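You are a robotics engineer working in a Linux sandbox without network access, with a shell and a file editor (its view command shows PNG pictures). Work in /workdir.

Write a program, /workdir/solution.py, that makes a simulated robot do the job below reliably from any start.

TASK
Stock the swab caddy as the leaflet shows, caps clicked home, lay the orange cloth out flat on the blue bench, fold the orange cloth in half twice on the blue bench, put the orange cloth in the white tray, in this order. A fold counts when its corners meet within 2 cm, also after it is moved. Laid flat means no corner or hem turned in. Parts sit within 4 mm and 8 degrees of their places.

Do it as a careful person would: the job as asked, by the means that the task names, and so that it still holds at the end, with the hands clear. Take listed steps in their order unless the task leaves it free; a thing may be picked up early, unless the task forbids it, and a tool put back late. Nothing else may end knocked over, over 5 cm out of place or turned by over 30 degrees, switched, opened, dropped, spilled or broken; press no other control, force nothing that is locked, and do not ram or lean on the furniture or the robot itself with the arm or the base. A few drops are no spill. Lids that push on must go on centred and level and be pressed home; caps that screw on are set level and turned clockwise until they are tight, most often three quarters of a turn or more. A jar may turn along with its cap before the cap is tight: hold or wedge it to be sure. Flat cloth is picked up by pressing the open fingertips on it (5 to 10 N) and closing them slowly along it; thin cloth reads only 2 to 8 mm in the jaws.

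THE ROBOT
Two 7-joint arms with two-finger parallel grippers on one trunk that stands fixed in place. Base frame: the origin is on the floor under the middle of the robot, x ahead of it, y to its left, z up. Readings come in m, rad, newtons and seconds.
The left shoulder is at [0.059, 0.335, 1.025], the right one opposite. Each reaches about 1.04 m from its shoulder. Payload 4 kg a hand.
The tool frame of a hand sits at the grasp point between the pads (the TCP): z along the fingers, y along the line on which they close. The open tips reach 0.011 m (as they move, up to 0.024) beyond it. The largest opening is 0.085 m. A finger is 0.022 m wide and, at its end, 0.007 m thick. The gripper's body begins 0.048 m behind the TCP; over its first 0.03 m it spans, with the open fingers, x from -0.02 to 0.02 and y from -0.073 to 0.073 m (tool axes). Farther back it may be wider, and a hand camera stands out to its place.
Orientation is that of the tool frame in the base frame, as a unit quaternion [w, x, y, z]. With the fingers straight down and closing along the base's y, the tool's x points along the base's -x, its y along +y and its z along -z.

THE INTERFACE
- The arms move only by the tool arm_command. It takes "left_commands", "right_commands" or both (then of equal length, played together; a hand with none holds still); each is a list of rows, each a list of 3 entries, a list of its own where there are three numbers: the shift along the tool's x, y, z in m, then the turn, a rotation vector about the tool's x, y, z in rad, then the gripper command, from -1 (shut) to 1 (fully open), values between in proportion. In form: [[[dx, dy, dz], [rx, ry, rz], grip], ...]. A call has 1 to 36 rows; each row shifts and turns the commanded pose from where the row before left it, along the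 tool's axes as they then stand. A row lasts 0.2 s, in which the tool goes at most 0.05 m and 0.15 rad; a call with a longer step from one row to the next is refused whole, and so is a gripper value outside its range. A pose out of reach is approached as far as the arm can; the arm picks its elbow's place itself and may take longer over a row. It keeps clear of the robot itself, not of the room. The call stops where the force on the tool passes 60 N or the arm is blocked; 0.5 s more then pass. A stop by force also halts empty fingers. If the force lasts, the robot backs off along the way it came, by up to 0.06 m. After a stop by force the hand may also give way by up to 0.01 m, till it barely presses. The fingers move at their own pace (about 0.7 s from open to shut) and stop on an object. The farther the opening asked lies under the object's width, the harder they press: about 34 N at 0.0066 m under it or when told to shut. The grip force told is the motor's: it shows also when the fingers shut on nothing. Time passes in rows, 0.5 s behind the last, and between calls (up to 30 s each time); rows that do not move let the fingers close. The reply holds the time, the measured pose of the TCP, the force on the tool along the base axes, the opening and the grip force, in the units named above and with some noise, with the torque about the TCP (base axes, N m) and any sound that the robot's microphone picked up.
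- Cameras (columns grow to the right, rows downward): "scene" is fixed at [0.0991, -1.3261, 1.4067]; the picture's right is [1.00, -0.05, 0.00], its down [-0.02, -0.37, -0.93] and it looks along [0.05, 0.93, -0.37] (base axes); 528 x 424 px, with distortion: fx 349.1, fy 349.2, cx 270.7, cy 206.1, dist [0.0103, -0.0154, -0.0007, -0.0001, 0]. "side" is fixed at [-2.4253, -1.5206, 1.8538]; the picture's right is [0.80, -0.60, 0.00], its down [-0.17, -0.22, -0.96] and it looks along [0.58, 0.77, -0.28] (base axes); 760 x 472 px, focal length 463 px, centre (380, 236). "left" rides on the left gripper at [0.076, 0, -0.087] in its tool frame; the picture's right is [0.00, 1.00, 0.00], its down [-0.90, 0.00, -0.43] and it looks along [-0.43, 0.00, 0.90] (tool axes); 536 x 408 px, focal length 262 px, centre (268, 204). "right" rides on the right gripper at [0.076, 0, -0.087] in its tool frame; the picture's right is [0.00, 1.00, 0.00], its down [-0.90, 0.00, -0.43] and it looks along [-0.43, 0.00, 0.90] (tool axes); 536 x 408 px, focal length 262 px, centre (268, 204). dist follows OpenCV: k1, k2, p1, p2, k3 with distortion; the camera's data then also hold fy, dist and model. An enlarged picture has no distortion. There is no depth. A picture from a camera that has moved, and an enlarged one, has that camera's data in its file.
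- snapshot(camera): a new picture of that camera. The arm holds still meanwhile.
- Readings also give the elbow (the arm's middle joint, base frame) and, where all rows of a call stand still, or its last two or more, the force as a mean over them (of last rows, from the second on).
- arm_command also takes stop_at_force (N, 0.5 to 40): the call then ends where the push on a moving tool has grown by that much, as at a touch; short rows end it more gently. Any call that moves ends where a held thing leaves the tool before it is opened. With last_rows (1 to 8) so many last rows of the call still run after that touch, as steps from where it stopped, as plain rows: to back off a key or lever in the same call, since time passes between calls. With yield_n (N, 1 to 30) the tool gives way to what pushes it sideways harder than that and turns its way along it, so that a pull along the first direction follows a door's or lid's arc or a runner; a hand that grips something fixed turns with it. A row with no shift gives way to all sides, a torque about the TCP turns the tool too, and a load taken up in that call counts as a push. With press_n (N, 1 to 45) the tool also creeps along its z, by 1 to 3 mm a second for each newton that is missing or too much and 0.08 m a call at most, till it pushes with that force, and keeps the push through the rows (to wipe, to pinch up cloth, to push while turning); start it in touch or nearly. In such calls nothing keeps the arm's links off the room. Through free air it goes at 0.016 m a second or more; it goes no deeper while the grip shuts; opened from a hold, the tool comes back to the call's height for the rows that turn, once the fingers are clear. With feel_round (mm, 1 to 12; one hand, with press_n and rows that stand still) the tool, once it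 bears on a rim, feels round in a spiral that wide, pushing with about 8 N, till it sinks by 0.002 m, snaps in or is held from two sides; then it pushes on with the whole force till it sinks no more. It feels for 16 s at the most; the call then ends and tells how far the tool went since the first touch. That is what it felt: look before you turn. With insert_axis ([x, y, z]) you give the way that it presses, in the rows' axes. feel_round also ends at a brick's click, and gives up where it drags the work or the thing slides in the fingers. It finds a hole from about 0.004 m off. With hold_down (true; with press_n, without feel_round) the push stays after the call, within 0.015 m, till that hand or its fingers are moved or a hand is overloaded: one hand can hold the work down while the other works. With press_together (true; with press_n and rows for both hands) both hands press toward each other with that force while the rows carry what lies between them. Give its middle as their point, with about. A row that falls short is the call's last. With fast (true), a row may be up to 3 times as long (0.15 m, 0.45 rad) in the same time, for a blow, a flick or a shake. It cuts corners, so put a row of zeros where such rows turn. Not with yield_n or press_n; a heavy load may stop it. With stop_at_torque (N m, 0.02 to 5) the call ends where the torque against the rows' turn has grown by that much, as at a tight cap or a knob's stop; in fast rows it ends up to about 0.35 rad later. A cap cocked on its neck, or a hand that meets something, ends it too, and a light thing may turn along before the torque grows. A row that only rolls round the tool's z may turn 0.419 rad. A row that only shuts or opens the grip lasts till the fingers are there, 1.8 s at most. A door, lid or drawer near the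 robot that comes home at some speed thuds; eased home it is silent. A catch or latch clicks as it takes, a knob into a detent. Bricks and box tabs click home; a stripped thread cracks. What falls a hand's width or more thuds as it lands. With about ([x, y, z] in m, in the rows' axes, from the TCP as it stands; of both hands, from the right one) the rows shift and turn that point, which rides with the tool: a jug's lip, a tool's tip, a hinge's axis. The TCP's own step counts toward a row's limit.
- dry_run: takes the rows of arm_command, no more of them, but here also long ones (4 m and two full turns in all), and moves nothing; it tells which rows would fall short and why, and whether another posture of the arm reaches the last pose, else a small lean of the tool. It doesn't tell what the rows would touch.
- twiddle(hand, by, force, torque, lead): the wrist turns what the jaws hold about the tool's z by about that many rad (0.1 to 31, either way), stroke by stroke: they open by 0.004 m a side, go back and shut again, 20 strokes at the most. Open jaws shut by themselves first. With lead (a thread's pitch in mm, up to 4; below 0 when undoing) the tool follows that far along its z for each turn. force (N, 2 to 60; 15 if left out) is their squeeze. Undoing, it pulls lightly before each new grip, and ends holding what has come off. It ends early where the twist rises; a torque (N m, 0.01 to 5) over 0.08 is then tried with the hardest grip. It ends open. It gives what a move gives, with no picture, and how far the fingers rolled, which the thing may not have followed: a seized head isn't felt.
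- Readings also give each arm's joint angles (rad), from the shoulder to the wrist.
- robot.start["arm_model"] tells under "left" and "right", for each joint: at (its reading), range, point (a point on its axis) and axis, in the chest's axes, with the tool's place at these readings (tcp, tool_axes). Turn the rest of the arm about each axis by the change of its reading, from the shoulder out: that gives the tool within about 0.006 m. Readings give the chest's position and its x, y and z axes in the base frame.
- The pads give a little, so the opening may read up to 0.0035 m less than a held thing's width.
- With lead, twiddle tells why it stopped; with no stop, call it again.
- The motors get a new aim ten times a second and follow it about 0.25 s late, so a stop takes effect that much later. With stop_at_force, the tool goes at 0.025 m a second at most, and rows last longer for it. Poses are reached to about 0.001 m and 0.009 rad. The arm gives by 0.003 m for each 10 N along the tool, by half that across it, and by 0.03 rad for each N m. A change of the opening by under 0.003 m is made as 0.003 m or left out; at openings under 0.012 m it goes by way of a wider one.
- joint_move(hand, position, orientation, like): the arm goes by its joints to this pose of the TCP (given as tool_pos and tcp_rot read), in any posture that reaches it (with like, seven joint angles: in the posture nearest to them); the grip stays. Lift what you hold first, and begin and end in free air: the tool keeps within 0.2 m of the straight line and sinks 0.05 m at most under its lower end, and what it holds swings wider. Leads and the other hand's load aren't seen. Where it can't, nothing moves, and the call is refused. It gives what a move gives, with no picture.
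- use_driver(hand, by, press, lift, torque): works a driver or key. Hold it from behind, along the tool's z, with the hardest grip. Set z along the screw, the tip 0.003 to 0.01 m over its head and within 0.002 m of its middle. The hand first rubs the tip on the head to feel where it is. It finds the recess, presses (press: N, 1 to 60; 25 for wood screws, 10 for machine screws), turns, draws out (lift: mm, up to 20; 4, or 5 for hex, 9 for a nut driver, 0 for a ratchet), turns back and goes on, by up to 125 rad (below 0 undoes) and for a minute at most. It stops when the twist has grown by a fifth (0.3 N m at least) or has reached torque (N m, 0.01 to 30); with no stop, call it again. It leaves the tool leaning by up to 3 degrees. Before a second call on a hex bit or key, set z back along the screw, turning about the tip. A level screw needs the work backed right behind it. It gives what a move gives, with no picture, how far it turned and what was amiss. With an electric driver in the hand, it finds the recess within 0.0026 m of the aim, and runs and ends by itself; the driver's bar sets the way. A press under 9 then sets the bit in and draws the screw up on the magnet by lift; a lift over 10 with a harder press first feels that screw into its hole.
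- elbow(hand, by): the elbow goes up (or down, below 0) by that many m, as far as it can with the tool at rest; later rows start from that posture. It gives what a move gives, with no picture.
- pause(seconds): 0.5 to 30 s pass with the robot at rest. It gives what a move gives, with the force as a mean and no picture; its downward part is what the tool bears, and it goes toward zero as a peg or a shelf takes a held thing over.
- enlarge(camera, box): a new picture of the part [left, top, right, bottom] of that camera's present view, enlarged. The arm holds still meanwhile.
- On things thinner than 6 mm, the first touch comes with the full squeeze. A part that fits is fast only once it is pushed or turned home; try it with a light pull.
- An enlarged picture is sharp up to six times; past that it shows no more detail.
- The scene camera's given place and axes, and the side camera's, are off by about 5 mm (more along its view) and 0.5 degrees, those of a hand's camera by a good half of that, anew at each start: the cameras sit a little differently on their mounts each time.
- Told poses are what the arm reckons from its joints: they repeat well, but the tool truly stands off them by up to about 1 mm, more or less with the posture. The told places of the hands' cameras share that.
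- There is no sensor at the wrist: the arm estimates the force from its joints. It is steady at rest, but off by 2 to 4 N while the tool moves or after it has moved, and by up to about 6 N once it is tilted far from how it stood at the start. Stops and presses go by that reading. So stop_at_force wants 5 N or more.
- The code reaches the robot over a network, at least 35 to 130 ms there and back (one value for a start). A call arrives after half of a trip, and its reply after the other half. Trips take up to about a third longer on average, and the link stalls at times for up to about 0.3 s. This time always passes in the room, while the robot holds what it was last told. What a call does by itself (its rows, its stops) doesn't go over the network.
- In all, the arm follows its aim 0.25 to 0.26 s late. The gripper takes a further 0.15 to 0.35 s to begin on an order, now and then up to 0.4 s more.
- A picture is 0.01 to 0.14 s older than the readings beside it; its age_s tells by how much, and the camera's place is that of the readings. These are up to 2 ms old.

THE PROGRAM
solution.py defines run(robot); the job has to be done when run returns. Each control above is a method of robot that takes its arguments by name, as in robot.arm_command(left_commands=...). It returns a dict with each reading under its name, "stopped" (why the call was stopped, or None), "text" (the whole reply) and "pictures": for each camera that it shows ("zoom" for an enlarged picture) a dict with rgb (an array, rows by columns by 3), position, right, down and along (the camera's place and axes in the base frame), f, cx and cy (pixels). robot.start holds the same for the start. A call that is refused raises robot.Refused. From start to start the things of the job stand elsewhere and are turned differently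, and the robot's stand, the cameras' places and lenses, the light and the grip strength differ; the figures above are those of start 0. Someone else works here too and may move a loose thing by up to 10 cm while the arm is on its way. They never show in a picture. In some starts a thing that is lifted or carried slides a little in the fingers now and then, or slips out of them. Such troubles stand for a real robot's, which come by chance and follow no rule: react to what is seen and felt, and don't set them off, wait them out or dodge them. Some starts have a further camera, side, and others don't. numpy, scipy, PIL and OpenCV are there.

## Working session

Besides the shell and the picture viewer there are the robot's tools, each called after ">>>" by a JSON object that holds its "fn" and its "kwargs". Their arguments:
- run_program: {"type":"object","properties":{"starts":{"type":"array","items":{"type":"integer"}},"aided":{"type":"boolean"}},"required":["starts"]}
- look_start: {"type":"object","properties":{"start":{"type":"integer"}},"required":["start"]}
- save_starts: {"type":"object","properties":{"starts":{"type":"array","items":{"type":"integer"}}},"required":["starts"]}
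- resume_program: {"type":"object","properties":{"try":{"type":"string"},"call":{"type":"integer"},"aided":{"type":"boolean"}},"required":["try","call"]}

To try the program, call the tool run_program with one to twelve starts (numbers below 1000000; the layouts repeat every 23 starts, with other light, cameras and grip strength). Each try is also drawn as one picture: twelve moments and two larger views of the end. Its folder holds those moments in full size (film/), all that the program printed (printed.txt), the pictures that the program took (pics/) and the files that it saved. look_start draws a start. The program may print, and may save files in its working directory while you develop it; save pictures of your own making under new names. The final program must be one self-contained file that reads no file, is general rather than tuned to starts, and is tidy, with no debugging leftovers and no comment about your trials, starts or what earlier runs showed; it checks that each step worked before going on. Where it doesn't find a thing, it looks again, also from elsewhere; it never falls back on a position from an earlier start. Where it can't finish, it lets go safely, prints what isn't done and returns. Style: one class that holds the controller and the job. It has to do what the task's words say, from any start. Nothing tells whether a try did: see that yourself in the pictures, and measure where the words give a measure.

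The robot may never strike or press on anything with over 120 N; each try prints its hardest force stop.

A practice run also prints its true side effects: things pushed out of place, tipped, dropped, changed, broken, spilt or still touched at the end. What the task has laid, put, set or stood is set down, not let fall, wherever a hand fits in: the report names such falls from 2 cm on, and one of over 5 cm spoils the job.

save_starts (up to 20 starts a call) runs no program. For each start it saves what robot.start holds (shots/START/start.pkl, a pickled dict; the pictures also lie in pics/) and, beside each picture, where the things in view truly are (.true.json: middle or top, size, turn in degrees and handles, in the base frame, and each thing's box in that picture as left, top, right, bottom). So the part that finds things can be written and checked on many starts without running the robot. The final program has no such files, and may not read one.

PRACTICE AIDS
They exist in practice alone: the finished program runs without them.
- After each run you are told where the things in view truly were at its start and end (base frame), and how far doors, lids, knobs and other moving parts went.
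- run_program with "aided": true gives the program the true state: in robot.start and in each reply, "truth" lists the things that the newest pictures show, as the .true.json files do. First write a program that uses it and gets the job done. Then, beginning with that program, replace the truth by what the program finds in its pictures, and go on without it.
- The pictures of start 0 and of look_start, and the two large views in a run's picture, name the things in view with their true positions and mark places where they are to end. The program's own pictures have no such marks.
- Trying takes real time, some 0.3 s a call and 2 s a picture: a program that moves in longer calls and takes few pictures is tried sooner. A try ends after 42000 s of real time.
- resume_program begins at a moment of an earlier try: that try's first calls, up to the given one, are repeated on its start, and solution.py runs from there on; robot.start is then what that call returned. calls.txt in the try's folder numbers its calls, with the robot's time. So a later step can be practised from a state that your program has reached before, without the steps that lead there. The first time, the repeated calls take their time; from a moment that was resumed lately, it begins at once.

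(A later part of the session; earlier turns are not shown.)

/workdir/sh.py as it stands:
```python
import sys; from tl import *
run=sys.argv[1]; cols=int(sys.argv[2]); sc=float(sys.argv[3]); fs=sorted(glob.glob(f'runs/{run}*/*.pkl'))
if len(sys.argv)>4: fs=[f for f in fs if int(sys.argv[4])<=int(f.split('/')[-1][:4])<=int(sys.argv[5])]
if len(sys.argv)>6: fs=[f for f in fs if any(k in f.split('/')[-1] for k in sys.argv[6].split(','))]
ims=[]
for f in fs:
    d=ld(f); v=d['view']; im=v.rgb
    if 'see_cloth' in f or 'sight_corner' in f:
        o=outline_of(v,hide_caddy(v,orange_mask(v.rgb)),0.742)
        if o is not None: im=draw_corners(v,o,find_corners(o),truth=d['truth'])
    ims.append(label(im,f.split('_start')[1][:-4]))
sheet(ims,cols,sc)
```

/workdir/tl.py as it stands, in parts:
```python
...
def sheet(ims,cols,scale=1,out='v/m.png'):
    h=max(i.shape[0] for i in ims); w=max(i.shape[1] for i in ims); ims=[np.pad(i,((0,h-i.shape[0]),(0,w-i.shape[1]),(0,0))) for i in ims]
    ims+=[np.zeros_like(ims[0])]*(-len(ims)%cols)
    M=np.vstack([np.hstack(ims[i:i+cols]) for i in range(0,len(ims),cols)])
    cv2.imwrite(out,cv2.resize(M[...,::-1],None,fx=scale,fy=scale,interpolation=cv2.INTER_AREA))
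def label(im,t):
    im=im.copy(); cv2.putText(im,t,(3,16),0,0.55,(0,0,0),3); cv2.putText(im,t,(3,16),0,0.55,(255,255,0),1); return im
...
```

```bash
cd /workdir && cat src/5_stock.py
```

```text
    # ------------------------------------------------------------ finding the caddy and its parts

    def find_caddy(self, hand):
        """Finds the caddy, feels its height and calibrates the hand's camera on its edges."""
        for y in (0.3, 0.05, 0.55):
            self.move(hand, ([0.6, y * SIDE[hand], 1.04], attitude(0, 20)))
            view = self.look(hand)
            self.caddy = rough_caddy(view, np.arange(0.66, 0.9, 0.015))
            if self.caddy is not None:
                break
        else:
            raise Unfinished("the caddy was not found")
        pictures = [view.picture]
        for spin in (80, 0, -80):
            angles = attitude(spin, 22, 0)
            self.move(hand, (viewpoint(self.caddy[:3], angles, 0.27, 120), angles))
            pictures.append(self.look(hand, self.caddy[:3], 0.12).picture)
        self.caddy, self.mount[hand], _ = fit_caddy(pictures, self.caddy, self.mount[hand], True, True)
        angles = attitude(self.caddy[3], 20)
        edge = rotation_of(angles).apply([-0.011, 0, fingertip_depth(0)])
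        spot = from_caddy(self.caddy, [-0.018, 0.028]) - edge
        self.opening[hand] = 0.0
        self.travel(hand, spot + 0.03 * UP, angles, self.caddy[2] + 0.15)
        if self.feel(hand, spot - 0.025 * UP, angles):
            raise Unfinished("the caddy was not felt where it was seen")
        self.caddy[2] = self.pose(hand)[0][2] + edge[2]
        self.caddy, self.mount[hand], _ = fit_caddy(pictures, self.caddy, self.mount[hand], True)
        self.bench = self.caddy[2] - CADDY_HEIGHT - BOARD_THICKNESS
        self.shift(hand, 0.03 * UP)

    def track_caddy(self, view, hand):
        """Corrects the caddy's pose from a picture, and with it what stands on its board; False if it is unclear."""
        caddy, _, share = fit_caddy([view.picture], self.caddy, self.mount[hand])
        if share < 0.3:
            rough = rough_caddy(view, [self.caddy[2]])
            if rough is not None:
                caddy, _, share = fit_caddy([view.picture], rough, self.mount[hand])
        if share < 0.3:
            return False
        for thing in self.loose:
            thing.foot = at_height(from_caddy(caddy, to_caddy(self.caddy, thing.foot)), thing.foot[2])
        self.caddy = caddy
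        return True

    def seat(self, kind, hole):
        """Where a part's foot is once it is home."""
        return from_caddy(self.caddy, HOLES[hole]) + (PARTS[kind].seat - HOLE_DEPTH) * UP

    def survey(self, hand, aside=0.0):
        """Looks from three sides for the parts that are not in the caddy yet."""
        middle = from_caddy(self.caddy, BOARD_MIDDLE) + [-0.025, aside, 0]
        self.opening[hand] = FULL_OPENING
        views = []
        for tilt in (0, 25, -25):
            angles = np.array([0.0, 16.0, tilt])
            self.travel(hand, viewpoint(middle, angles, 0.38, 135), angles, self.bench + 0.2)
            views.append(self.look(hand, middle, 0.19))
        if not aside:
            self.track_caddy(views[0], hand)
            self.grey = board_grey(views[0], self.caddy)
        spots = on_ground(self.caddy, middle[:2] + grid(np.arange(-0.16, 0.2, 0.003), np.arange(-0.24, 0.24, 0.003)))
        spots = spots[(np.abs(to_caddy(self.caddy, spots)) > np.add(CADDY_HALF, 0.005)).any(1)]
        for view in views:
            self.tell_colours(view)
            for image in view.maps.values():
                image *= above_fingers(view)
            for kind, hole in self.stocked:
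                blank_out(view, kind, self.seat(kind, hole), UP)
        self.loose = []
        for kind in PARTS:
            for _ in range(sum(step[0] == kind and step not in self.stocked for step in LEAFLET)):
                trials = [find_part(views, kind, spots, lying) for lying in (False, True)]
                thing = max(trials, key=lambda trial: trial.score - 0.1 * trial.lying)
                if thing.score > 0.35:
                    self.loose.append(thing)
                    for view in views:
                        blank_out(view, kind, thing.foot, thing.axis)
        self.holders = self.holders or [(to_caddy(self.caddy, thing.foot), PARTS[thing.kind].holder)
                                        for thing in self.loose if PARTS[thing.kind].holder and not thing.lying]

    def tell_colours(self, view):
        """Gives a picture its colour maps, allowing for its exposure."""
        ground = view.rgb[..., 1][above_fingers(view) & ~yellow_mask(view.rgb)]
        exposure = np.clip(np.median(ground) / self.grey[1], 0.75, 1.1) if len(ground) else 1.0
        view.maps = colour_maps(view, self.grey * exposure)

    def locate(self, hand, kind):
        """A loose part of this kind: the one last seen, else one found on the board or beside it."""
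        for aside in (None, 0.0, -0.25, 0.2):
            if aside is not None:
                self.survey(hand, aside)
            things = [thing for thing in self.loose if thing.kind == kind]
            if things:
                return max(things, key=lambda thing: thing.foot[1])
        raise Unfinished(f"the {kind} was not found")

    def sight(self, hand, thing):
        """Corrects a part's pose from close by; False if it is no longer there."""
        part = PARTS[thing.kind]
        if thing.lying:
            view = self.look(hand, thing.foot + part.length / 2 * thing.axis, part.length / 2 + 0.015)
            self.tell_colours(view)
            middle = thing.foot + sum(part.bands[0][:2]) / 2 * thing.axis
            spots = on_ground(self.caddy, middle[:2] + grid(*[np.arange(-0.01, 0.0101, 0.002)] * 2))
            found = find_part([view], thing.kind, spots, True)
            if found.score < 0.5 or found.axis @ thing.axis < 0.9:
                return False
            thing.foot, thing.axis = found.foot, found.axis
            return True
        view = self.look(hand, thing.foot + part.length * UP, part.width / 2 + 0.016)
        foot = find_rim(view, thing.kind, thing.foot, 0.008)
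        thing.foot = thing.foot if foot is None else foot
        return foot is not None

    def is_home(self, hand, kind, hole):
        """Whether the part is seen in its place in the caddy."""
        seat, angles = self.seat(kind, hole), attitude(0, 20)
        top = seat + PARTS[kind].length * UP
        self.travel(hand, viewpoint(top, angles, 0.19, 120), angles, self.bench + 0.18)
        view = self.look(hand, top - 0.015 * UP, 0.04)
        if PARTS[kind].rims:
            return find_rim(view, kind, seat, 0.005) is not None
        self.tell_colours(view)
        return find_part([view], kind, seat + at_height(grid([-0.002, 0.002], [-0.002, 0.002]), 0.0), False).score > 0.3

    # ------------------------------------------------------------ stocking the caddy

    def obstacles(self, but=None):
        """What stands on the bench, as upright cylinders: rows of x, y, radius and top."""
        ground = self.caddy[2] - CADDY_HEIGHT
        rows = [np.r_[self.caddy[:2], 5.0, ground - 0.008]]
        rows += [np.r_[from_caddy(self.caddy, [0, y])[:2], 0.042, self.caddy[2]] for y in np.linspace(-0.07, 0.07, 5)]
        standing = [(kind, self.seat(kind, hole)) for kind, hole in self.stocked]
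        for thing in self.loose:
            part = PARTS[thing.kind]
            if thing is but:
                continue
            if thing.lying:
                rows += [np.r_[(thing.foot + t * thing.axis)[:2], part.width / 2, thing.foot[2] + part.width / 2]
                         for t in np.linspace(0, part.length, 8)]
            else:
                standing.append((thing.kind, thing.foot))
        rows += [np.r_[foot[:2], PARTS[kind].width / 2, foot[2] + PARTS[kind].length] for kind, foot in standing]
        rows += [np.r_[from_caddy(self.caddy, spot)[:2], 0.012, ground + top] for spot, top in self.holders]
        return np.array(rows)

    def hold_position(self, thing, foot, axis, angles):
        """The TCP position for holding a part that has this foot and axis."""
        part = PARTS[thing.kind]
        beyond = min(0.012, part.width / 2 - 0.0035) if thing.lying else 0.012
        return foot + part.grasp * axis - rotation_of(angles).apply(UP) * (fingertip_depth(part.width) - beyond)

    def room(self, hand, thing, foot, axis, angles, opening, obstacles):
        """How good a hold is, in mm: its clearance as far as that matters, less what it lacks in reach."""
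        position = self.hold_position(thing, foot, axis, angles)
        others = obstacles[(length(obstacles[:, :2] - foot[:2]) > 0.006) | (obstacles[:, 2] > 0.03)]
        free = clearance(rotation_of(angles).apply(hand_points(opening)) + position, others)
        beyond = max(overreach(hand, position + rise * UP, angles) for rise in (0.0, 0.03 if thing.lying else 0.12))
        return 1000 * (min(free, 0.004) - 0.004 - 2 * max(beyond, 0.0))

    def plan_transfer(self, hand, thing, seat, obstacles):
        """The hand's attitudes for taking and for seating a part, or None if no hold is free and within reach."""
        width = PARTS[thing.kind].width
        spins = self.caddy[3] + np.arange(-90, 91, 10)
        if thing.lying:
            takes = [(lean, spin_along(thing.axis), lean - 90) for lean in (80, 70, 60)]
        else:
            takes = [(lean, spin, lean) for lean in (20, 25, 30) for spin in spins]
        puts = {(lean, spin): self.room(hand, thing, seat, UP, attitude(spin, lean), width + 0.007, obstacles)
                for lean in {take[0] for take in takes}
                for spin in (self.caddy[3:] if thing.kind == "brush" else spins)}
        best_value, best = -np.inf, None
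        for lean, spin, slant in takes:
            take = self.room(hand, thing, thing.foot, thing.axis, attitude(spin, slant), width + 0.012, obstacles)
            for (put_lean, put_spin), put in puts.items():
                value = take + put - abs(slant) / 3 - abs(put_spin) / 30 - abs(put_spin - spin) / 4 * (not thing.lying)
                if put_lean == lean and min(take, put) > -5 and value > best_value:
                    best_value, best = value, (attitude(spin, slant), attitude(put_spin, lean))
        return best

    def take(self, hand, thing, angles):
        """Comes down on a part in stages, looking again at each, and grips it; False if that failed."""
        part = PARTS[thing.kind]

        def hold(rise=0.0):
            turn = (bearing(thing.axis) - angles[0] + 180) % 360 - 180 if thing.lying else 0.0
            aligned = attitude(angles[0] + turn, angles[1:] @ heading(angles[0]))
            return self.hold_position(thing, thing.foot, thing.axis, aligned) + rise * UP, aligned

        self.opening[hand] = part.width + 0.012
        over = self.bench + 0.16
        if thing.lying:
            lookout = attitude(angles[0], 15, 0)
            self.travel(hand, viewpoint(thing.foot + part.length / 2 * thing.axis, lookout, 0.24, 150), lookout, over)
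            if not self.sight(hand, thing):
                return False
            self.move(hand, within_reach(hand, *hold(over - hold()[0][2])))
            rises = [0.03, 0.0]
        else:
            self.travel(hand, *hold(over - hold()[0][2]), over)
            if not self.sight(hand, thing):
                return False
            rises = [rise for rise in (part.length - part.grasp + 0.03, 0.0) if hold(rise)[0][2] < over - 0.02]
        for rise in rises:
            self.move(hand, (at_height(hold()[0], self.pose(hand)[0][2]), self.pose(hand)[1]))
            self.feel(hand, *hold(rise))
            if self.pose(hand)[0][2] > hold(rise + 0.006)[0][2]:
                return False
            if (rise or not thing.lying) and not self.sight(hand, thing):
                return False
        if not thing.lying:
            self.move(hand, hold())
        self.set_opening([hand], 0.0)
        self.note_grip(hand, thing.foot, thing.axis)
        return self.holds(hand, thing.kind)

    def holds(self, hand, kind):
        return -0.005 < self.state[hand + "_opening"] - PARTS[kind].width < 0.003

    def note_grip(self, hand, foot, axis):
        """Remembers how the held part sits in the tool frame."""
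        position, angles = self.pose(hand)
        self.held = rotation_of(angles).inv().apply([foot - position, axis])

    def carry(self, hand, thing, foot, angles):
        """Carries the held part's foot to a place, no higher than its way needs; False if it was lost."""
        here, now = self.pose(hand)
        position = foot - rotation_of(angles).apply(self.held[0])
        obstacles = self.obstacles(thing)
        points = np.r_[hand_points(PARTS[thing.kind].width), body_points(thing.kind, *self.held)]
        for over in np.arange(max(here[2] + 0.02, position[2]), here[2] + 0.3, 0.005):
            way = [within_reach(hand, at_height(here, over), now), within_reach(hand, at_height(position, over), angles)]
            if all(clearance(rotation_of(pose[3:]).apply(points) + pose[:3], obstacles) > 0.008
                   for pose in np.linspace(np.concatenate(way[0]), np.concatenate(way[1]), 16)):
                break
        self.move(hand, (here + 0.012 * UP, now), *way, (position, angles), step=0.025)
        return self.holds(hand, thing.kind)

    def set_down(self, hand, thing, foot, angles):
        """Sets the held part down with its foot here and lets go."""
        if self.carry(hand, thing, foot + (PARTS[thing.kind].holder * (not thing.lying) + 0.01) * UP, angles):
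            self.feel(hand, foot - rotation_of(angles).apply(self.held[0]) - 0.015 * UP, angles)
        self.let_go(hand, thing.kind)

    def let_go(self, hand, kind):
        """Opens just enough to free the part and withdraws."""
        self.set_opening([hand], max(PARTS[kind].width + 0.007, self.opening[hand]))
        position, angles = self.pose(hand)
        position = position + 0.02 * UP - 0.03 * rotation_of(angles).apply(UP) * (length(angles[1:]) > 45)
        self.move(hand, (position, angles), within_reach(hand, at_height(position, self.bench + 0.18), angles))

    def bring_nearer(self, hand, thing, seat):
        """Lays a lying part at a free spot from which it can be stood up in the caddy."""
        part, obstacles = PARTS[thing.kind], self.obstacles(thing)
        slant = max((0, 10, -10, 20, -20, 30, -30, 40, -40), key=lambda lean: self.room(
            hand, thing, thing.foot, thing.axis, attitude(spin_along(thing.axis), lean), part.width + 0.012, obstacles))
        axis, angles = at_height(heading(self.caddy[3]), 0.0), attitude(self.caddy[3], slant)
        spots = from_caddy(self.caddy, grid([-0.16, -0.13], np.arange(-0.2, 0.21, 0.01)))
        for spot in spots[np.argsort(length(spots - thing.foot))]:
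            ends = on_ground(self.caddy, body_points(thing.kind, spot - part.grasp * axis, axis, margin=0.003))
            laid = SimpleNamespace(kind=thing.kind, axis=axis, lying=True,
                                   foot=at_height(spot - part.grasp * axis, ends[0, 2] + part.width / 2))
            if (np.ptp(ends[:, 2]) == 0 and clearance(ends, obstacles[1:]) > 0.005
                    and self.room(hand, laid, laid.foot, axis, angles, part.width + 0.007, obstacles) > -3
                    and self.plan_transfer(hand, laid, seat, obstacles)):
                if self.take(hand, thing, attitude(spin_along(thing.axis), slant)):
                    self.set_down(hand, thing, laid.foot, angles)
                return
        raise Unfinished(f"there is no room to take the {thing.kind}")

    def aim(self, hand, thing, hole, angles):
        """From beside its hole, the pose that seats the held part, by what the camera shows of both."""
        part, seat = PARTS[thing.kind], self.seat(thing.kind, hole)
        if not thing.lying:
            self.track_caddy(self.look(hand), hand)
            seat = self.seat(thing.kind, hole)
            position, now = self.pose(hand)
            top = position + rotation_of(now).apply(self.held[0] + part.length * self.held[1])
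            view = self.look(hand, (top + seat + (part.mouth - part.seat) * UP) / 2, 0.04)
            self.note_grip(hand, *find_held(view, thing.kind, top - part.length * UP, at_height(heading(now[0]), 0.0)))
            host = find_rim(view, part.host, self.seat(part.host, hole), 0.004) if part.host else None
            seat = seat if host is None else at_height(host, seat[2])
        upright = Rotation.from_rotvec(np.cross(rotation_of(angles).apply(self.held[1]), UP)) * rotation_of(angles)
        return seat - upright.apply(self.held[0]), attitude_of(upright)

    def insert(self, hand, thing, hole, angles):
        """Lowers the held part into its place, trying beside it where it catches; False if it did not get home."""
        part = PARTS[thing.kind]
        depth = part.mouth - part.seat
        beside = (depth + 0.012) * UP - at_height(0.018 * heading(angles[0]), 0.0)
        self.clicked = False
        for nudge in 0.001 * np.array([(0, 0), (0, 0), (1.5, 0), (-1.5, 0), (0, 1.5), (0, -1.5), (3, 0), (-3, 0)]):
            if not self.carry(hand, thing, self.seat(thing.kind, hole) + beside, angles):
                return False
            home, upright = self.aim(hand, thing, hole, angles)
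            home[:2] += nudge
            for _ in range(2):
                self.move(hand, (home + (depth + 0.012) * UP, upright))
            for force in (TOUCH_FORCE, 11):
                if self.pose(hand)[0][2] > home[2] + 0.003:
                    self.feel(hand, home - 0.025 * UP, upright, force)
            if thing.lying and self.pose(hand)[0][2] > home[2] + depth / 2:
                self.play({hand: [self.row(hand)] * 3}, press_n=8, feel_round=5,
                          insert_axis=rotation_of(upright).inv().apply(-UP).tolist())
            if self.pose(hand)[0][2] < home[2] + depth / 2:
                if not part.host or self.press_home(hand) or self.pose(hand)[0][2] < home[2] + 0.001:
                    return True
            self.move(hand, (at_height(self.pose(hand)[0], home[2] + depth + 0.012), upright), step=0.015)
        return False

    def press_home(self, hand):
        """Pushes the held cap straight down, giving way sideways, till it clicks; False if it did not."""
        to_tool = rotation_of(self.pose(hand)[1]).inv()
        pushed = np.zeros(3)
        while not self.clicked and pushed[2] > -0.05 and self.state[hand + "_force"][2] < 48:
            push = at_height(np.clip(0.0005 * np.array(self.state[hand + "_force"][:2]), -0.003, 0.003), -0.007)
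            if not self.play({hand: [self.row(hand, to_tool.apply(push)), self.row(hand), self.row(hand)]}):
                return self.clicked
            pushed += push
        self.play({hand: [self.row(hand, to_tool.apply(-pushed / 4))] * 4})
        return self.clicked

    def stock_part(self, hand, kind, hole):
        """One attempt at one step of the leaflet; True if the part is then seen in its place."""
        thing = self.locate(hand, kind)
        plan = self.plan_transfer(hand, thing, self.seat(kind, hole), self.obstacles(thing))
        done = False
        if plan is not None:
            taken = self.take(hand, thing, plan[0])
            if taken and not self.insert(hand, thing, hole, plan[1]) and self.holds(hand, kind):
                self.set_down(hand, thing, thing.foot, plan[0])
            else:
                self.let_go(hand, kind)
                done = taken and self.is_home(hand, kind, hole)
        elif thing.lying:
            self.bring_nearer(hand, thing, self.seat(kind, hole))
        self.loose = [other for other in self.loose if done and other is not thing]
        return done

    def stock_caddy(self):
        hand = "left"
        self.get_ready(hand)
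        self.find_caddy(hand)
        for kind, hole in LEAFLET:
            if not any(self.stock_part(hand, kind, hole) for _ in range(6)):
                raise Unfinished(f"the {kind} is not home in the caddy")
            self.stocked.append((kind, hole))
```

```bash
cd /workdir && cat src/2_caddy.py; ls runs | tail -20; cat shots/0/pics/000_right.true.json | head -80
```

```text
# ---------------------------------------------------------------- the caddy and its parts

# The caddy in its own frame: x to its back, y to its left, origin in the middle of its top.
CADDY_HALF = (0.038, 0.098)
CADDY_HEIGHT = 0.034
HOLE_DEPTH = 0.028
HOLES = {
    "spray": (0.0, 0.068, 0.0192),
    "left tube": (0.014, 0.016, 0.0096),
    "right tube": (0.014, -0.030, 0.0096),
    "torch": (0.014, -0.076, 0.011),
    "vial": (-0.021, -0.007, 0.011),
    "brush": (-0.022, -0.053, 0.0073),
}
BOARD_MIDDLE = (-0.1, 0.0)
BOARD_HALF = (0.15, 0.125)
BOARD_THICKNESS = 0.008

# Each part along its axis, from its foot up. grasp and width: where it is held and how wide it is there;
# seat and mouth: the heights over the hole's floor at which its foot ends and enters; host: the part it caps;
# holder: the height of the fixture it stands in; rims and arcs: (height, radius) of the circles that show
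# whole and half from above; clarity: the least that its rims stand out;
# bands: (from, to, radius, colour, whether its upper end shows that colour).
PARTS = {
    "spray": SimpleNamespace(
        length=0.102, grasp=0.062, width=0.036, seat=0.0, mouth=HOLE_DEPTH, host=None, holder=0.0,
        rims=[(0.074, 0.018), (0.079, 0.016), (0.079, 0.011), (0.1, 0.007)], arcs=[(0.002, 0.018)], clarity=0.13,
        bands=[(0.0, 0.082, 0.018, "white", True)]),
    "cap": SimpleNamespace(
        length=0.029, grasp=0.020, width=0.027, seat=0.078, mouth=0.102, host="spray", holder=0.0,
        rims=[(0.0285, 0.0134)], arcs=[(0.0, 0.0134)], clarity=0.3,
        bands=[(0.0, 0.029, 0.0134, "blue", True)]),
    "brush": SimpleNamespace(
        length=0.101, grasp=0.062, width=0.013, seat=0.0, mouth=HOLE_DEPTH, host=None, holder=0.0,
        rims=[], arcs=[], clarity=0.0,
        bands=[(0.0, 0.070, 0.0065, "green", False), (0.082, 0.101, 0.006, "white", True)]),
    "swab": SimpleNamespace(
        length=0.076, grasp=0.068, width=0.018, seat=0.019, mouth=0.075, host="tube", holder=0.05,
        rims=[(0.076, 0.0089)], arcs=[(0.056, 0.009)], clarity=0.3,
        bands=[(0.056, 0.076, 0.009, "red", True)]),
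    "vial": SimpleNamespace(
        length=0.056, grasp=0.050, width=0.023, seat=0.0, mouth=HOLE_DEPTH, host=None, holder=0.0,
        rims=[(0.0555, 0.0114)], arcs=[(0.045, 0.0114), (0.001, 0.010)], clarity=0.27,
        bands=[(0.0, 0.044, 0.010, "purple", False), (0.045, 0.056, 0.0114, "white", True)]),
    "torch": SimpleNamespace(
        length=0.085, grasp=0.074, width=0.027, seat=0.0, mouth=HOLE_DEPTH, host=None, holder=0.0,
        rims=[(0.084, 0.0134), (0.085, 0.0112)], arcs=[(0.001, 0.010)], clarity=0.3,
        bands=[(0.0, 0.084, 0.011, "black", False), (0.085, 0.085, 0.011, "white", True)]),
    "tube": SimpleNamespace(
        length=0.075, grasp=0.063, width=0.017, seat=0.0, mouth=HOLE_DEPTH, host=None, holder=0.02,
        rims=[(0.075, 0.0085), (0.075, 0.0066)], arcs=[(0.068, 0.0087), (0.052, 0.0087)], clarity=0.26,
        bands=[(0.052, 0.068, 0.0087, "white", False)]),
}
LEAFLET = [("tube", "left tube"), ("tube", "right tube"), ("swab", "left tube"), ("swab", "right tube"),
           ("spray", "spray"), ("cap", "spray"), ("torch", "torch"), ("vial", "vial"), ("brush", "brush")]


def from_caddy(caddy, points):
    """Points of the caddy's top in the base frame; caddy is its x, y, z and yaw in degrees."""
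    c, s = heading(caddy[3])
    return at_height(np.asarray(points, float)[..., :2] @ [[c, s], [-s, c]] + caddy[:2], caddy[2])


def to_caddy(caddy, points):
    c, s = heading(caddy[3])
    return (points[..., :2] - caddy[:2]) @ [[c, -s], [s, c]]


def on_ground(caddy, points):
    """These points set down on the caddy's board, or on the bench beside it."""
    beside = (np.abs(to_caddy(caddy, points) - BOARD_MIDDLE) > BOARD_HALF).any(-1)
    return at_height(points, caddy[2] - CADDY_HEIGHT - BOARD_THICKNESS * beside)


def yellow_mask(rgb):
    r, g, b = np.moveaxis(rgb.astype(np.float32) + 1, -1, 0)
    return (np.minimum(r, g) - b > 0.25 * np.maximum(r, g)) & (g > 0.76 * r) & (r > 0.8 * g) & (g > 90)


def caddy_edges():
    """Points on the edges of the caddy's top, and the way out of the yellow at each."""
    points, normals = [], []
    for axis in (0, 1):
        along = np.eye(2)[1 - axis]
        for normal in (np.eye(2)[axis], -np.eye(2)[axis]):
            for t in np.arange(0.012 - CADDY_HALF[1 - axis], CADDY_HALF[1 - axis] - 0.01, 0.004):
                points.append(normal * CADDY_HALF[axis] + along * t)
                normals.append(normal)
            for t in (-0.004, 0.0, 0.004):
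                points.append(HOLES["brush"][:2] + normal * HOLES["brush"][2] + along * t)
                normals.append(-normal)
    ring = heading(np.arange(0, 360, 15))
    for name, (x, y, radius) in HOLES.items():
        if name != "brush":
            points.extend([x, y] + radius * ring)
            normals.extend(-ring)
    return np.array(points), np.array(normals)


def rough_caddy(view, heights):
    """The caddy's pose from the yellow patch that has its shape at one of these heights, or None."""
    mask = yellow_mask(view.rgb)
    labels, count = ndimage.label(cv2.morphologyEx(np.uint8(mask), cv2.MORPH_CLOSE, np.ones((5, 5))))
    points, normals = caddy_edges()
    shifts = at_height(grid(*[np.arange(-0.014, 0.0141, 0.002)] * 2)[:, None], 0.0)
    best_score, best = 0.3, None
    for label in np.flatnonzero(np.bincount(labels.ravel())[1:] > 500) + 1:
        rows, columns = np.nonzero(labels == label)
        bright = mask * view.rgb[..., :2].sum(-1, dtype=np.float32)
        top = cv2.GaussianBlur(ramp(bright / np.percentile(bright[rows, columns] + 1, 70), 0.7, 0.95), (0, 0), 1.0)
        for z in heights:
            middle, (a, b), angle = cv2.minAreaRect(np.float32(on_plane(view, np.c_[columns, rows] + 0.5, z)[:, :2]))
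            if abs(max(a, b) - 2 * CADDY_HALF[1]) > 0.02 or abs(min(a, b) - 2 * CADDY_HALF[0]) > 0.04:
                continue
            for yaw in angle + 90 * (a > b) + grid([0, 180], np.arange(-4, 5, 2)).sum(1):
                pose = np.r_[middle, z, (yaw + 180) % 360 - 180]
                inner, outer = (sample(view, top, from_caddy(pose, points + k * normals) + shifts)
                                for k in (-0.0025, 0.0025))
                scores = np.nan_to_num(inner - outer).mean(1)
                if scores.max() > best_score:
                    best_score, best = scores.max(), pose + np.r_[shifts[scores.argmax(), 0], 0]
    return best


def seen_caddy_edges(view, caddy, span):
    """Where the caddy's edges show in the picture: their indices and pixels."""
    points, normals = caddy_edges()
    steps = np.linspace(-span, span, 25)
    lines = from_caddy(caddy, points[:, None] + steps[:, None] * normals[:, None])
    colours = sample(view, view.rgb, lines)
    inner = sample(view, np.float32(yellow_mask(view.rgb)), lines[:, 0]) > 0.9
    change = length(colours - colours[:, :3].mean(1, keepdims=True))
    slope = ndimage.gaussian_filter1d(np.nan_to_num(change), 1.5, axis=1, order=1, mode="nearest")
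    slope *= np.exp(-0.5 * (steps / span) ** 2)
    weight = np.maximum(slope - 0.7 * slope.max(1, keepdims=True), 0) + 1e-9
    offset = weight @ steps / weight.sum(1)
    good = inner & np.isfinite(change).all(1) & (np.nan_to_num(change).max(1) > 25) & (np.abs(offset) < 0.8 * span)
    return np.flatnonzero(good), project(view, from_caddy(caddy, points + offset[:, None] * normals))[good]


def fit_caddy(pictures, caddy, mount, fit_mount=False, fit_height=False):
    """The caddy's pose and the camera's mount that fit the pictures best, and the share of edges that agree."""
    points, normals = caddy_edges()
    state = np.r_[caddy, mount]
    free = np.r_[True, True, fit_height, True, [fit_mount] * 6]
    scale = np.r_[0.003, 0.003, 0.003, 1.0, [0.003] * 3, [0.005] * 3]
    tolerance = 0.0005 * np.sqrt(len(points))

    def residuals(values):
        state[free] = values * scale[free]
        misses = [0.4 * state[4:] / scale[4:]]
        for picture, (index, pixels) in zip(pictures, found):
            local = to_caddy(state, on_plane(view_of(picture, state[4:]), pixels, state[2]))
            misses.append(((local - points[index]) * normals[index]).sum(1) / tolerance)
        return np.concatenate(misses)

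    for span in (0.007, 0.005, 0.003, 0.002):
        found = [seen_caddy_edges(view_of(picture, state[4:]), state[:4], span) for picture in pictures]
        fit = least_squares(residuals, state[free] / scale[free], loss="soft_l1", f_scale=0.0005 / tolerance)
        misses = residuals(fit.x)[6:] * tolerance
    return state[:4], state[4:], np.sum(np.abs(misses) < 0.001) / (len(points) * len(pictures))


def board_grey(view, caddy):
    """The colour of the grey board in front of the caddy."""
    spots = from_caddy(caddy, grid(np.arange(-0.23, -0.06, 0.005), np.arange(-0.1, 0.1, 0.005)))
    return np.nanmedian(sample(view, view.rgb, spots - CADDY_HEIGHT * UP), 0)


def colour_maps(view, grey):
    """How well each pixel fits each colour name, given the colour that the board has in the picture."""
    r, g, b = np.moveaxis(cv2.GaussianBlur(np.float32(view.rgb), (0, 0), 0.7) / np.float32(grey) + 0.02, -1, 0)
    top, warm = np.maximum(np.maximum(r, g), b), np.minimum(r, g)
    lit = ramp(top, 0.2, 0.35)
    return {
        "white": ramp(warm + 1.5 * np.clip(warm - b, -0.05, 0.2), 1.15, 1.4) * ramp(b / r, 0.62, 0.72),
        "black": ramp(top, 0.7, 0.5),
        "red": ramp((r - g) / r, 0.2, 0.4) * ramp((g - b) / r, 0.2, 0.1) * ramp((r - b) / r, 0.1, 0.3) * lit,
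        "blue": ramp((b - r) / b, 0.48, 0.62) * ramp((b - g) / b, 0.15, 0.28) * lit,
        "purple": ramp((np.minimum(r, b) - g) / top, 0.05, 0.15) * ramp(b / r, 0.9, 1.1) * lit,
        "green": ramp((g - np.maximum(r, b)) / g, 0.1, 0.25) * lit,
    }


def colour_scores(views, kind, feet, axes):
    """How well the pictures show this part's colours inside its outline and not outside, for each trial pose."""
    def mean(colour, points):
        return np.nan_to_num(sample(view, view.maps[colour], np.array(points))).mean(0)

    total, weights = 0.0, 0.0
    for view in views:
        sight = unit(view.position - feet - PARTS[kind].grasp * axes)
        across = unit(np.cross(axes, sight + 1e-4))
        facing, upward = np.cross(across, axes), np.cross(sight, across)
        cosine = (axes * sight).sum(-1)
        for low, high, radius, colour, shows in PARTS[kind].bands:
            side_area = 2 * radius * (high - low) * length(np.cross(axes, sight))
            end_area = np.pi * radius ** 2 * np.maximum(cosine, 0) * shows
            side = mean(colour, [feet + t * axes + radius * (c * across + s * facing)
                                 for t in low + (high - low) * np.array([0.1, 0.5, 0.9])
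                                 for c, s in heading([45, 90, 135])])
            end = mean(colour, [feet + high * axes + 0.8 * radius * (c * across + s * facing)
                                for c, s in heading(np.arange(0, 360, 45))]) if shows else 0.0
            outside = mean(colour, [feet + t * axes + radius * (c * across - s * np.sign(cosine)[:, None] * facing)
                                    + 0.003 * (c * across + s * upward)
                                    for t, first in ((high, 0), (low, 180))
                                    for c, s in heading(first + np.arange(0, 181, 45))])
            area = side_area + end_area + 1e-9
            total = total + np.sqrt(area) * ((side * side_area + end * end_area) / area - outside)
            weights = weights + np.sqrt(area)
    return total / weights


def find_part(views, kind, spots, lying):
    """The pose, upright or lying on one of these spots, in which this kind of part fits the pictures best."""
    part = PARTS[kind]
    bands = part.bands[:1] if lying else part.bands
    middle = lying * (bands[0][0] + bands[0][1]) / 2
    spots = spots + lying * part.width / 2 * UP
    presence = sum(np.nan_to_num(sample(view, view.maps[colour], spots + (not lying) * (low + high) / 2 * UP))
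                   for view in views for low, high, _, colour, _ in bands)
    spots = spots[np.argsort(-presence, kind="stable")[:300 if lying else 1500]]
    axes = at_height(heading(np.arange(0, 360, 15)), 0.0) if lying else UP[None]
    feet, axes = (spots[:, None] - middle * axes).reshape(-1, 3), np.tile(axes, (len(spots), 1))
    scores = colour_scores(views, kind, feet, axes)
    ticks = np.arange(-2, 3)
    dx, dy, turn = (t.ravel() for t in np.meshgrid(ticks, ticks, ticks if lying else [0]))
    for step in (0.002, 0.001):
        keep = np.argsort(-scores)[:8]
        centres = (feet[keep] + middle * axes[keep])[:, None] + step * np.c_[dx, dy, 0 * dx]
        axes = unit(axes[keep][:, None] + (30 * step * turn)[:, None] * np.cross(UP, axes[keep])[:, None])
        feet, axes = (centres - middle * axes).reshape(-1, 3), axes.reshape(-1, 3)
        scores = colour_scores(views, kind, feet, axes)
    best = scores > scores.max() - 0.01
    best &= (length(feet - feet[scores.argmax()]) < 0.01) & (axes @ axes[scores.argmax()] > 0.95)
    return SimpleNamespace(kind=kind, foot=feet[best].mean(0), axis=unit(axes[best].mean(0)), lying=lying,
                           score=scores.max())


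def body_points(kind, foot, axis, start=0.0, margin=0.0):
    """Points on the cylinder that encloses a part, from a height on its axis to its top."""
    across = unit(np.cross(axis, [0.6, 0.8, 0.001]))
    ring = (PARTS[kind].width / 2 + margin) * heading(np.arange(0, 360, 30)) @ [across, np.cross(axis, across)]
    return np.concatenate([foot + t * axis + ring for t in np.linspace(start - margin, PARTS[kind].length + margin, 6)])


def blank_out(view, kind, foot, axis):
    """Clears a part that has been identified from the picture's colour maps."""
    outline = cv2.convexHull(np.int32(project(view, body_points(kind, foot, axis, PARTS[kind].bands[0][0], 0.003))))
    for image in view.maps.values():
        cv2.fillConvexPoly(image, outline, 0)


def circle_contrast(view, circles, feet, axes, angles):
    """How clearly these circles of a nearly upright part stand out in the picture, for each trial pose."""
    image = np.log(cv2.GaussianBlur(np.float32(view.rgb), (0, 0), 0.8) + 20)
    ring = at_height(heading(angles), 0.0)
    ring = ring - (axes @ ring.T)[..., None] * UP
    score = 0.0
    for height, radius in circles:
        centres = (feet + height * axes)[:, None]
        inner, outer = (sample(view, image, centres + (radius + k) * ring) for k in (-0.0004, 0.0004))
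        contrast = length(np.nan_to_num(inner - outer))
        score = score + (contrast / (contrast + 0.06)).mean(1) / len(circles)
    return score


def find_rim(view, kind, foot, span):
    """An upright part's foot near this one, from the circles at its top; None if they do not show."""
    usual = None
    for reach, step in ((span, 0.0007), (0.0007, 0.00015)):
        feet = foot + at_height(grid(*[np.arange(-reach, reach + 1e-6, step)] * 2), 0.0)
        scores = circle_contrast(view, PARTS[kind].rims, feet, UP[None], np.arange(0, 360, 10))
        foot, usual = feet[scores.argmax()], usual or np.median(scores)
    return foot if scores.max() - usual > PARTS[kind].clarity else None


def find_held(view, kind, foot, forward):
    """The foot and axis of a part that hangs in the fingers, which let it shift and tip along forward."""
    part = PARTS[kind]
    seen = find_rim(view, kind, foot, 0.008)
    if seen is None:
        return foot, UP
    top = seen + part.length * UP
    tips = np.radians(np.arange(-15, 15.1, 0.25))
    axes = np.outer(np.sin(tips), forward) + np.outer(np.cos(tips), UP)
    scores = circle_contrast(view, part.arcs, top - part.length * axes, axes, bearing(forward) + np.arange(-50, 51, 5))
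    axis = axes[np.argmax(scores - 0.7 * np.abs(tips))]
    return top - part.length * axis, axis

023_start15
023_start16
023_start17
023_start18
023_start19
023_start20
023_start21
023_start22
024_start17
024_start18
024_start20
024_start21
025_start0
026_start0
027_start0
028_start0
029_start0
030_start0
031_start0
032_start0
{"time_s": 0.0, "things": [{"name": "alcohol spray", "centre": [0.685, 0.375, 0.799], "size": [0.036, 0.036, 0.102], "yaw": -90.0, "tilt": 0, "foot_top_z": [0.748, 0.85]}, {"name": "swab tube", "centre": [0.6, 0.375, 0.785], "size": [0.017, 0.017, 0.075], "yaw": -90.0, "tilt": 0, "foot_top_z": [0.748, 0.823]}, {"name": "swab tube", "centre": [0.6, 0.325, 0.785], "size": [0.017, 0.017, 0.075], "yaw": -90.0, "tilt": 0, "foot_top_z": [0.748, 0.823]}, {"name": "inspection torch", "centre": [0.685, 0.25, 0.79], "size": [0.027, 0.027, 0.085], "yaw": -90.0, "tilt": 0, "foot_top_z": [0.748, 0.833], "box": [476, 260, 525, 301]}, {"name": "die brush", "centre": [0.689, 0.19, 0.754], "size": [0.013, 0.013, 0.101], "yaw": -90.0, "tilt": 90, "foot_top_z": [0.748, 0.761], "box": [442, 245, 466, 288]}, {"name": "test strip vial", "centre": [0.733, 0.33, 0.776], "size": [0.023, 0.023, 0.056], "yaw": -90.0, "tilt": 0, "foot_top_z": [0.748, 0.804], "box": [509, 279, 536, 307]}, {"name": "spray cap", "centre": [0.685, 0.312, 0.762], "size": [0.027, 0.027, 0.029], "yaw": -90.0, "tilt": 0, "foot_top_z": [0.748, 0.777], "box": [504, 258, 531, 278]}, {"name": "test swab", "centre": [0.599, 0.258, 0.786], "size": [0.018, 0.018, 0.076], "yaw": -90.0, "tilt": 4, "foot_top_z": [0.747, 0.825], "box": [521, 239, 536, 255]}, {"name": "test swab", "centre": [0.602, 0.204, 0.786], "size": [0.018, 0.018, 0.076], "yaw": -90.0, "tilt": 4, "foot_top_z": [0.747, 0.825], "box": [489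, 242, 510, 258]}, {"name": "orange cloth", "centre": [0.745, -0.081, 0.76], "corners": [[0.742, -0.177, 0.753], [0.823, -0.037, 0.741], [0.709, 0.019, 0.741], [0.644, -0.072, 0.761]], "top_z": 0.799, "own_corners": [[0.823, -0.037, 0.741], [0.801, -0.12, 0.741], [0.777, -0.109, 0.786], [0.709, 0.019, 0.741]], "lies_open": 0.24, "box": [269, 247, 358, 319]}, {"name": "blue bench", "top": [0.81, 0.05, 0.74], "size": [1.18, 0.58], "yaw": -90.0}, {"name": "white tray", "top": [0.756, -0.316, 0.744], "size": [0.206, 0.196], "yaw": -116.0}, {"name": "caddy board", "centre": [0.71, 0.29, 0.769], "size": [0.25, 0.3, 0.058], "yaw": -90.0, "tilt": 0, "foot_top_z": [0.74, 0.798], "box": [427, 207, 536, 306]}, {"name": "swab caddy", "centre": [0.81, 0.29, 0.765], "size": [0.196, 0.076, 0.034], "yaw": -90.0, "tilt": 0, "foot_top_z": [0.748, 0.782], "box": [438, 297, 536, 334]}]}
```

View /workdir/start0/pics/000_right.png

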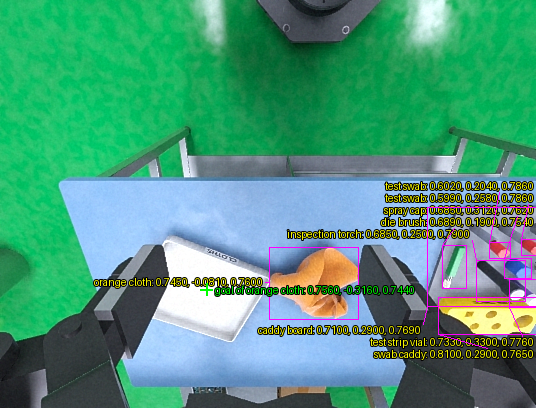

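```bash
cd /workdir && ls runs/032_start0 runs/031_start0 runs/028_start0 | head -90; python3 sh.py 032 3 0.9
```

```text
runs/028_start0:
0067_a.pkl
0071_top.pkl
0074_p.pkl
0075_top.pkl
0078_top.pkl
0081_p.pkl
0082_top.pkl
0084_m.pkl
0086_m.pkl
0091_z.pkl
0095_s.pkl
0099_s.pkl
calls.txt
film
film.png
log.txt
pics
printed.txt
solution.py

runs/031_start0:
calls.txt
film
film.png
log.txt
pics
printed.txt
solution.py

runs/032_start0:
0006_see_cloth.pkl
0010_sight_corner.pkl
0013_top.pkl
0017_sight_corner.pkl
0020_top.pkl
0023_hang.pkl
0026_hang.pkl
0028_down.pkl
0034_see_cloth.pkl
calls.txt
film
film.png
log.txt
pics
printed.txt
solution.py
```

View /workdir/v/m.png

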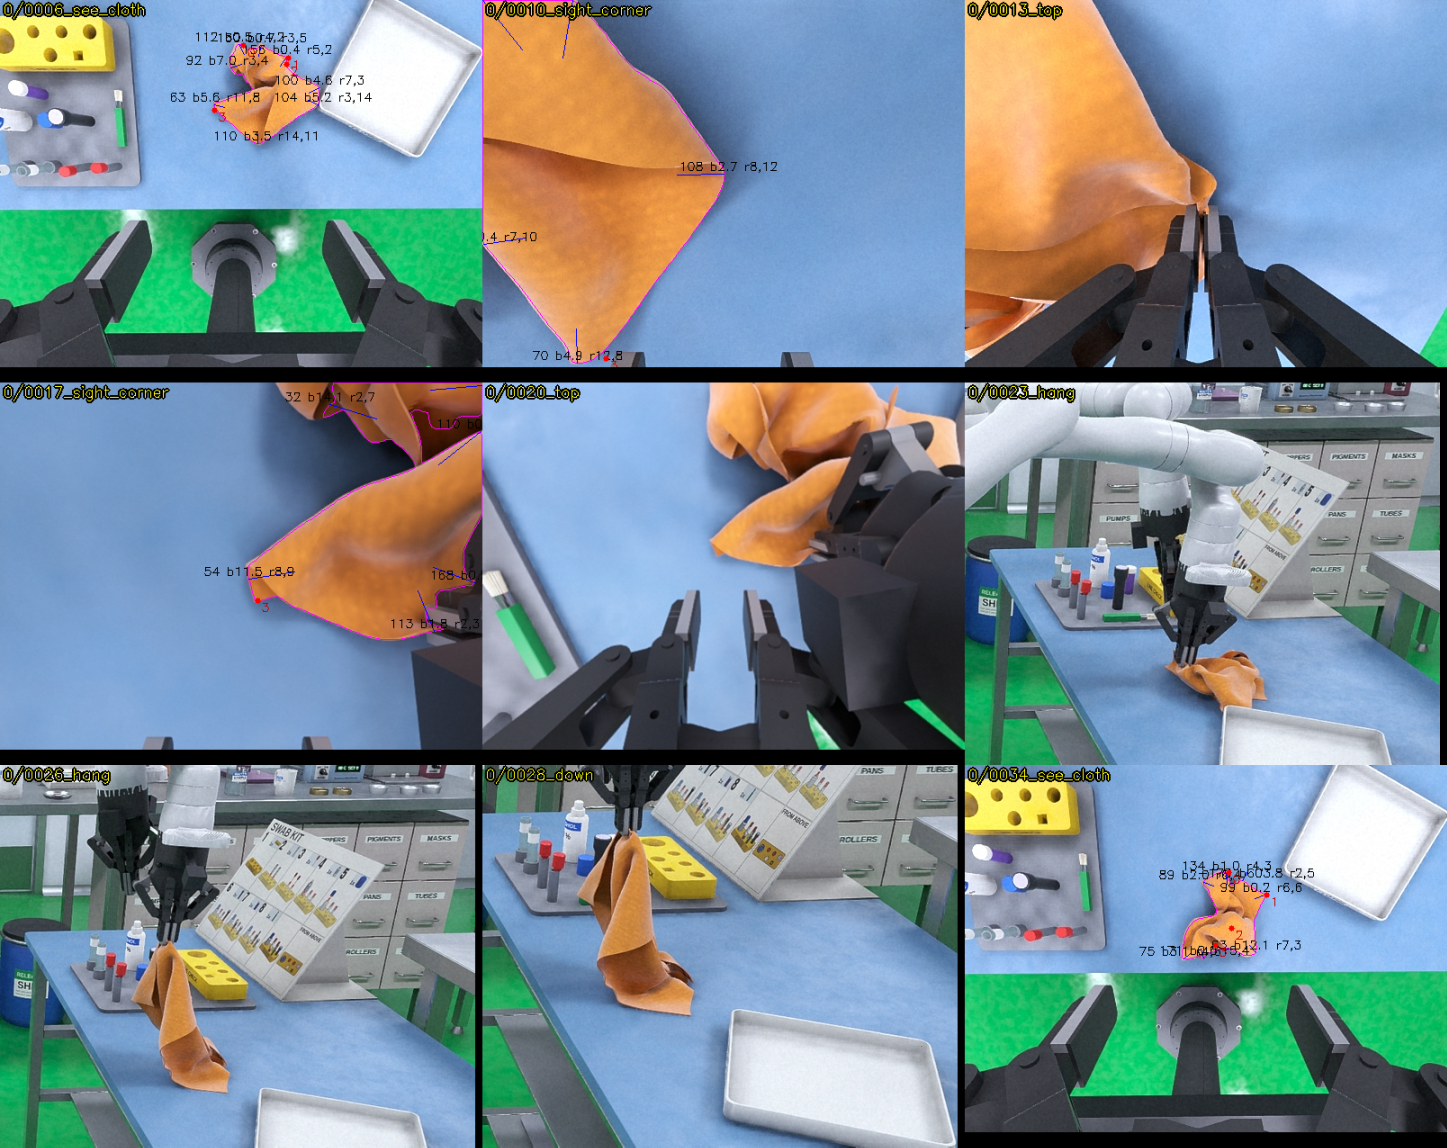

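```bash
cd /workdir && cat > t.py <<'E'
from tl import *
import json
ims=[]
for s in range(23):
    d=pickle.load(open(f'shots/{s}/start.pkl','rb')); ims.append(label(d['pictures']['right']['rgb'][130:408],str(s)))
sheet(ims[:20],4,0.7)
E
python3 t.py
```

```text
(no output)
```

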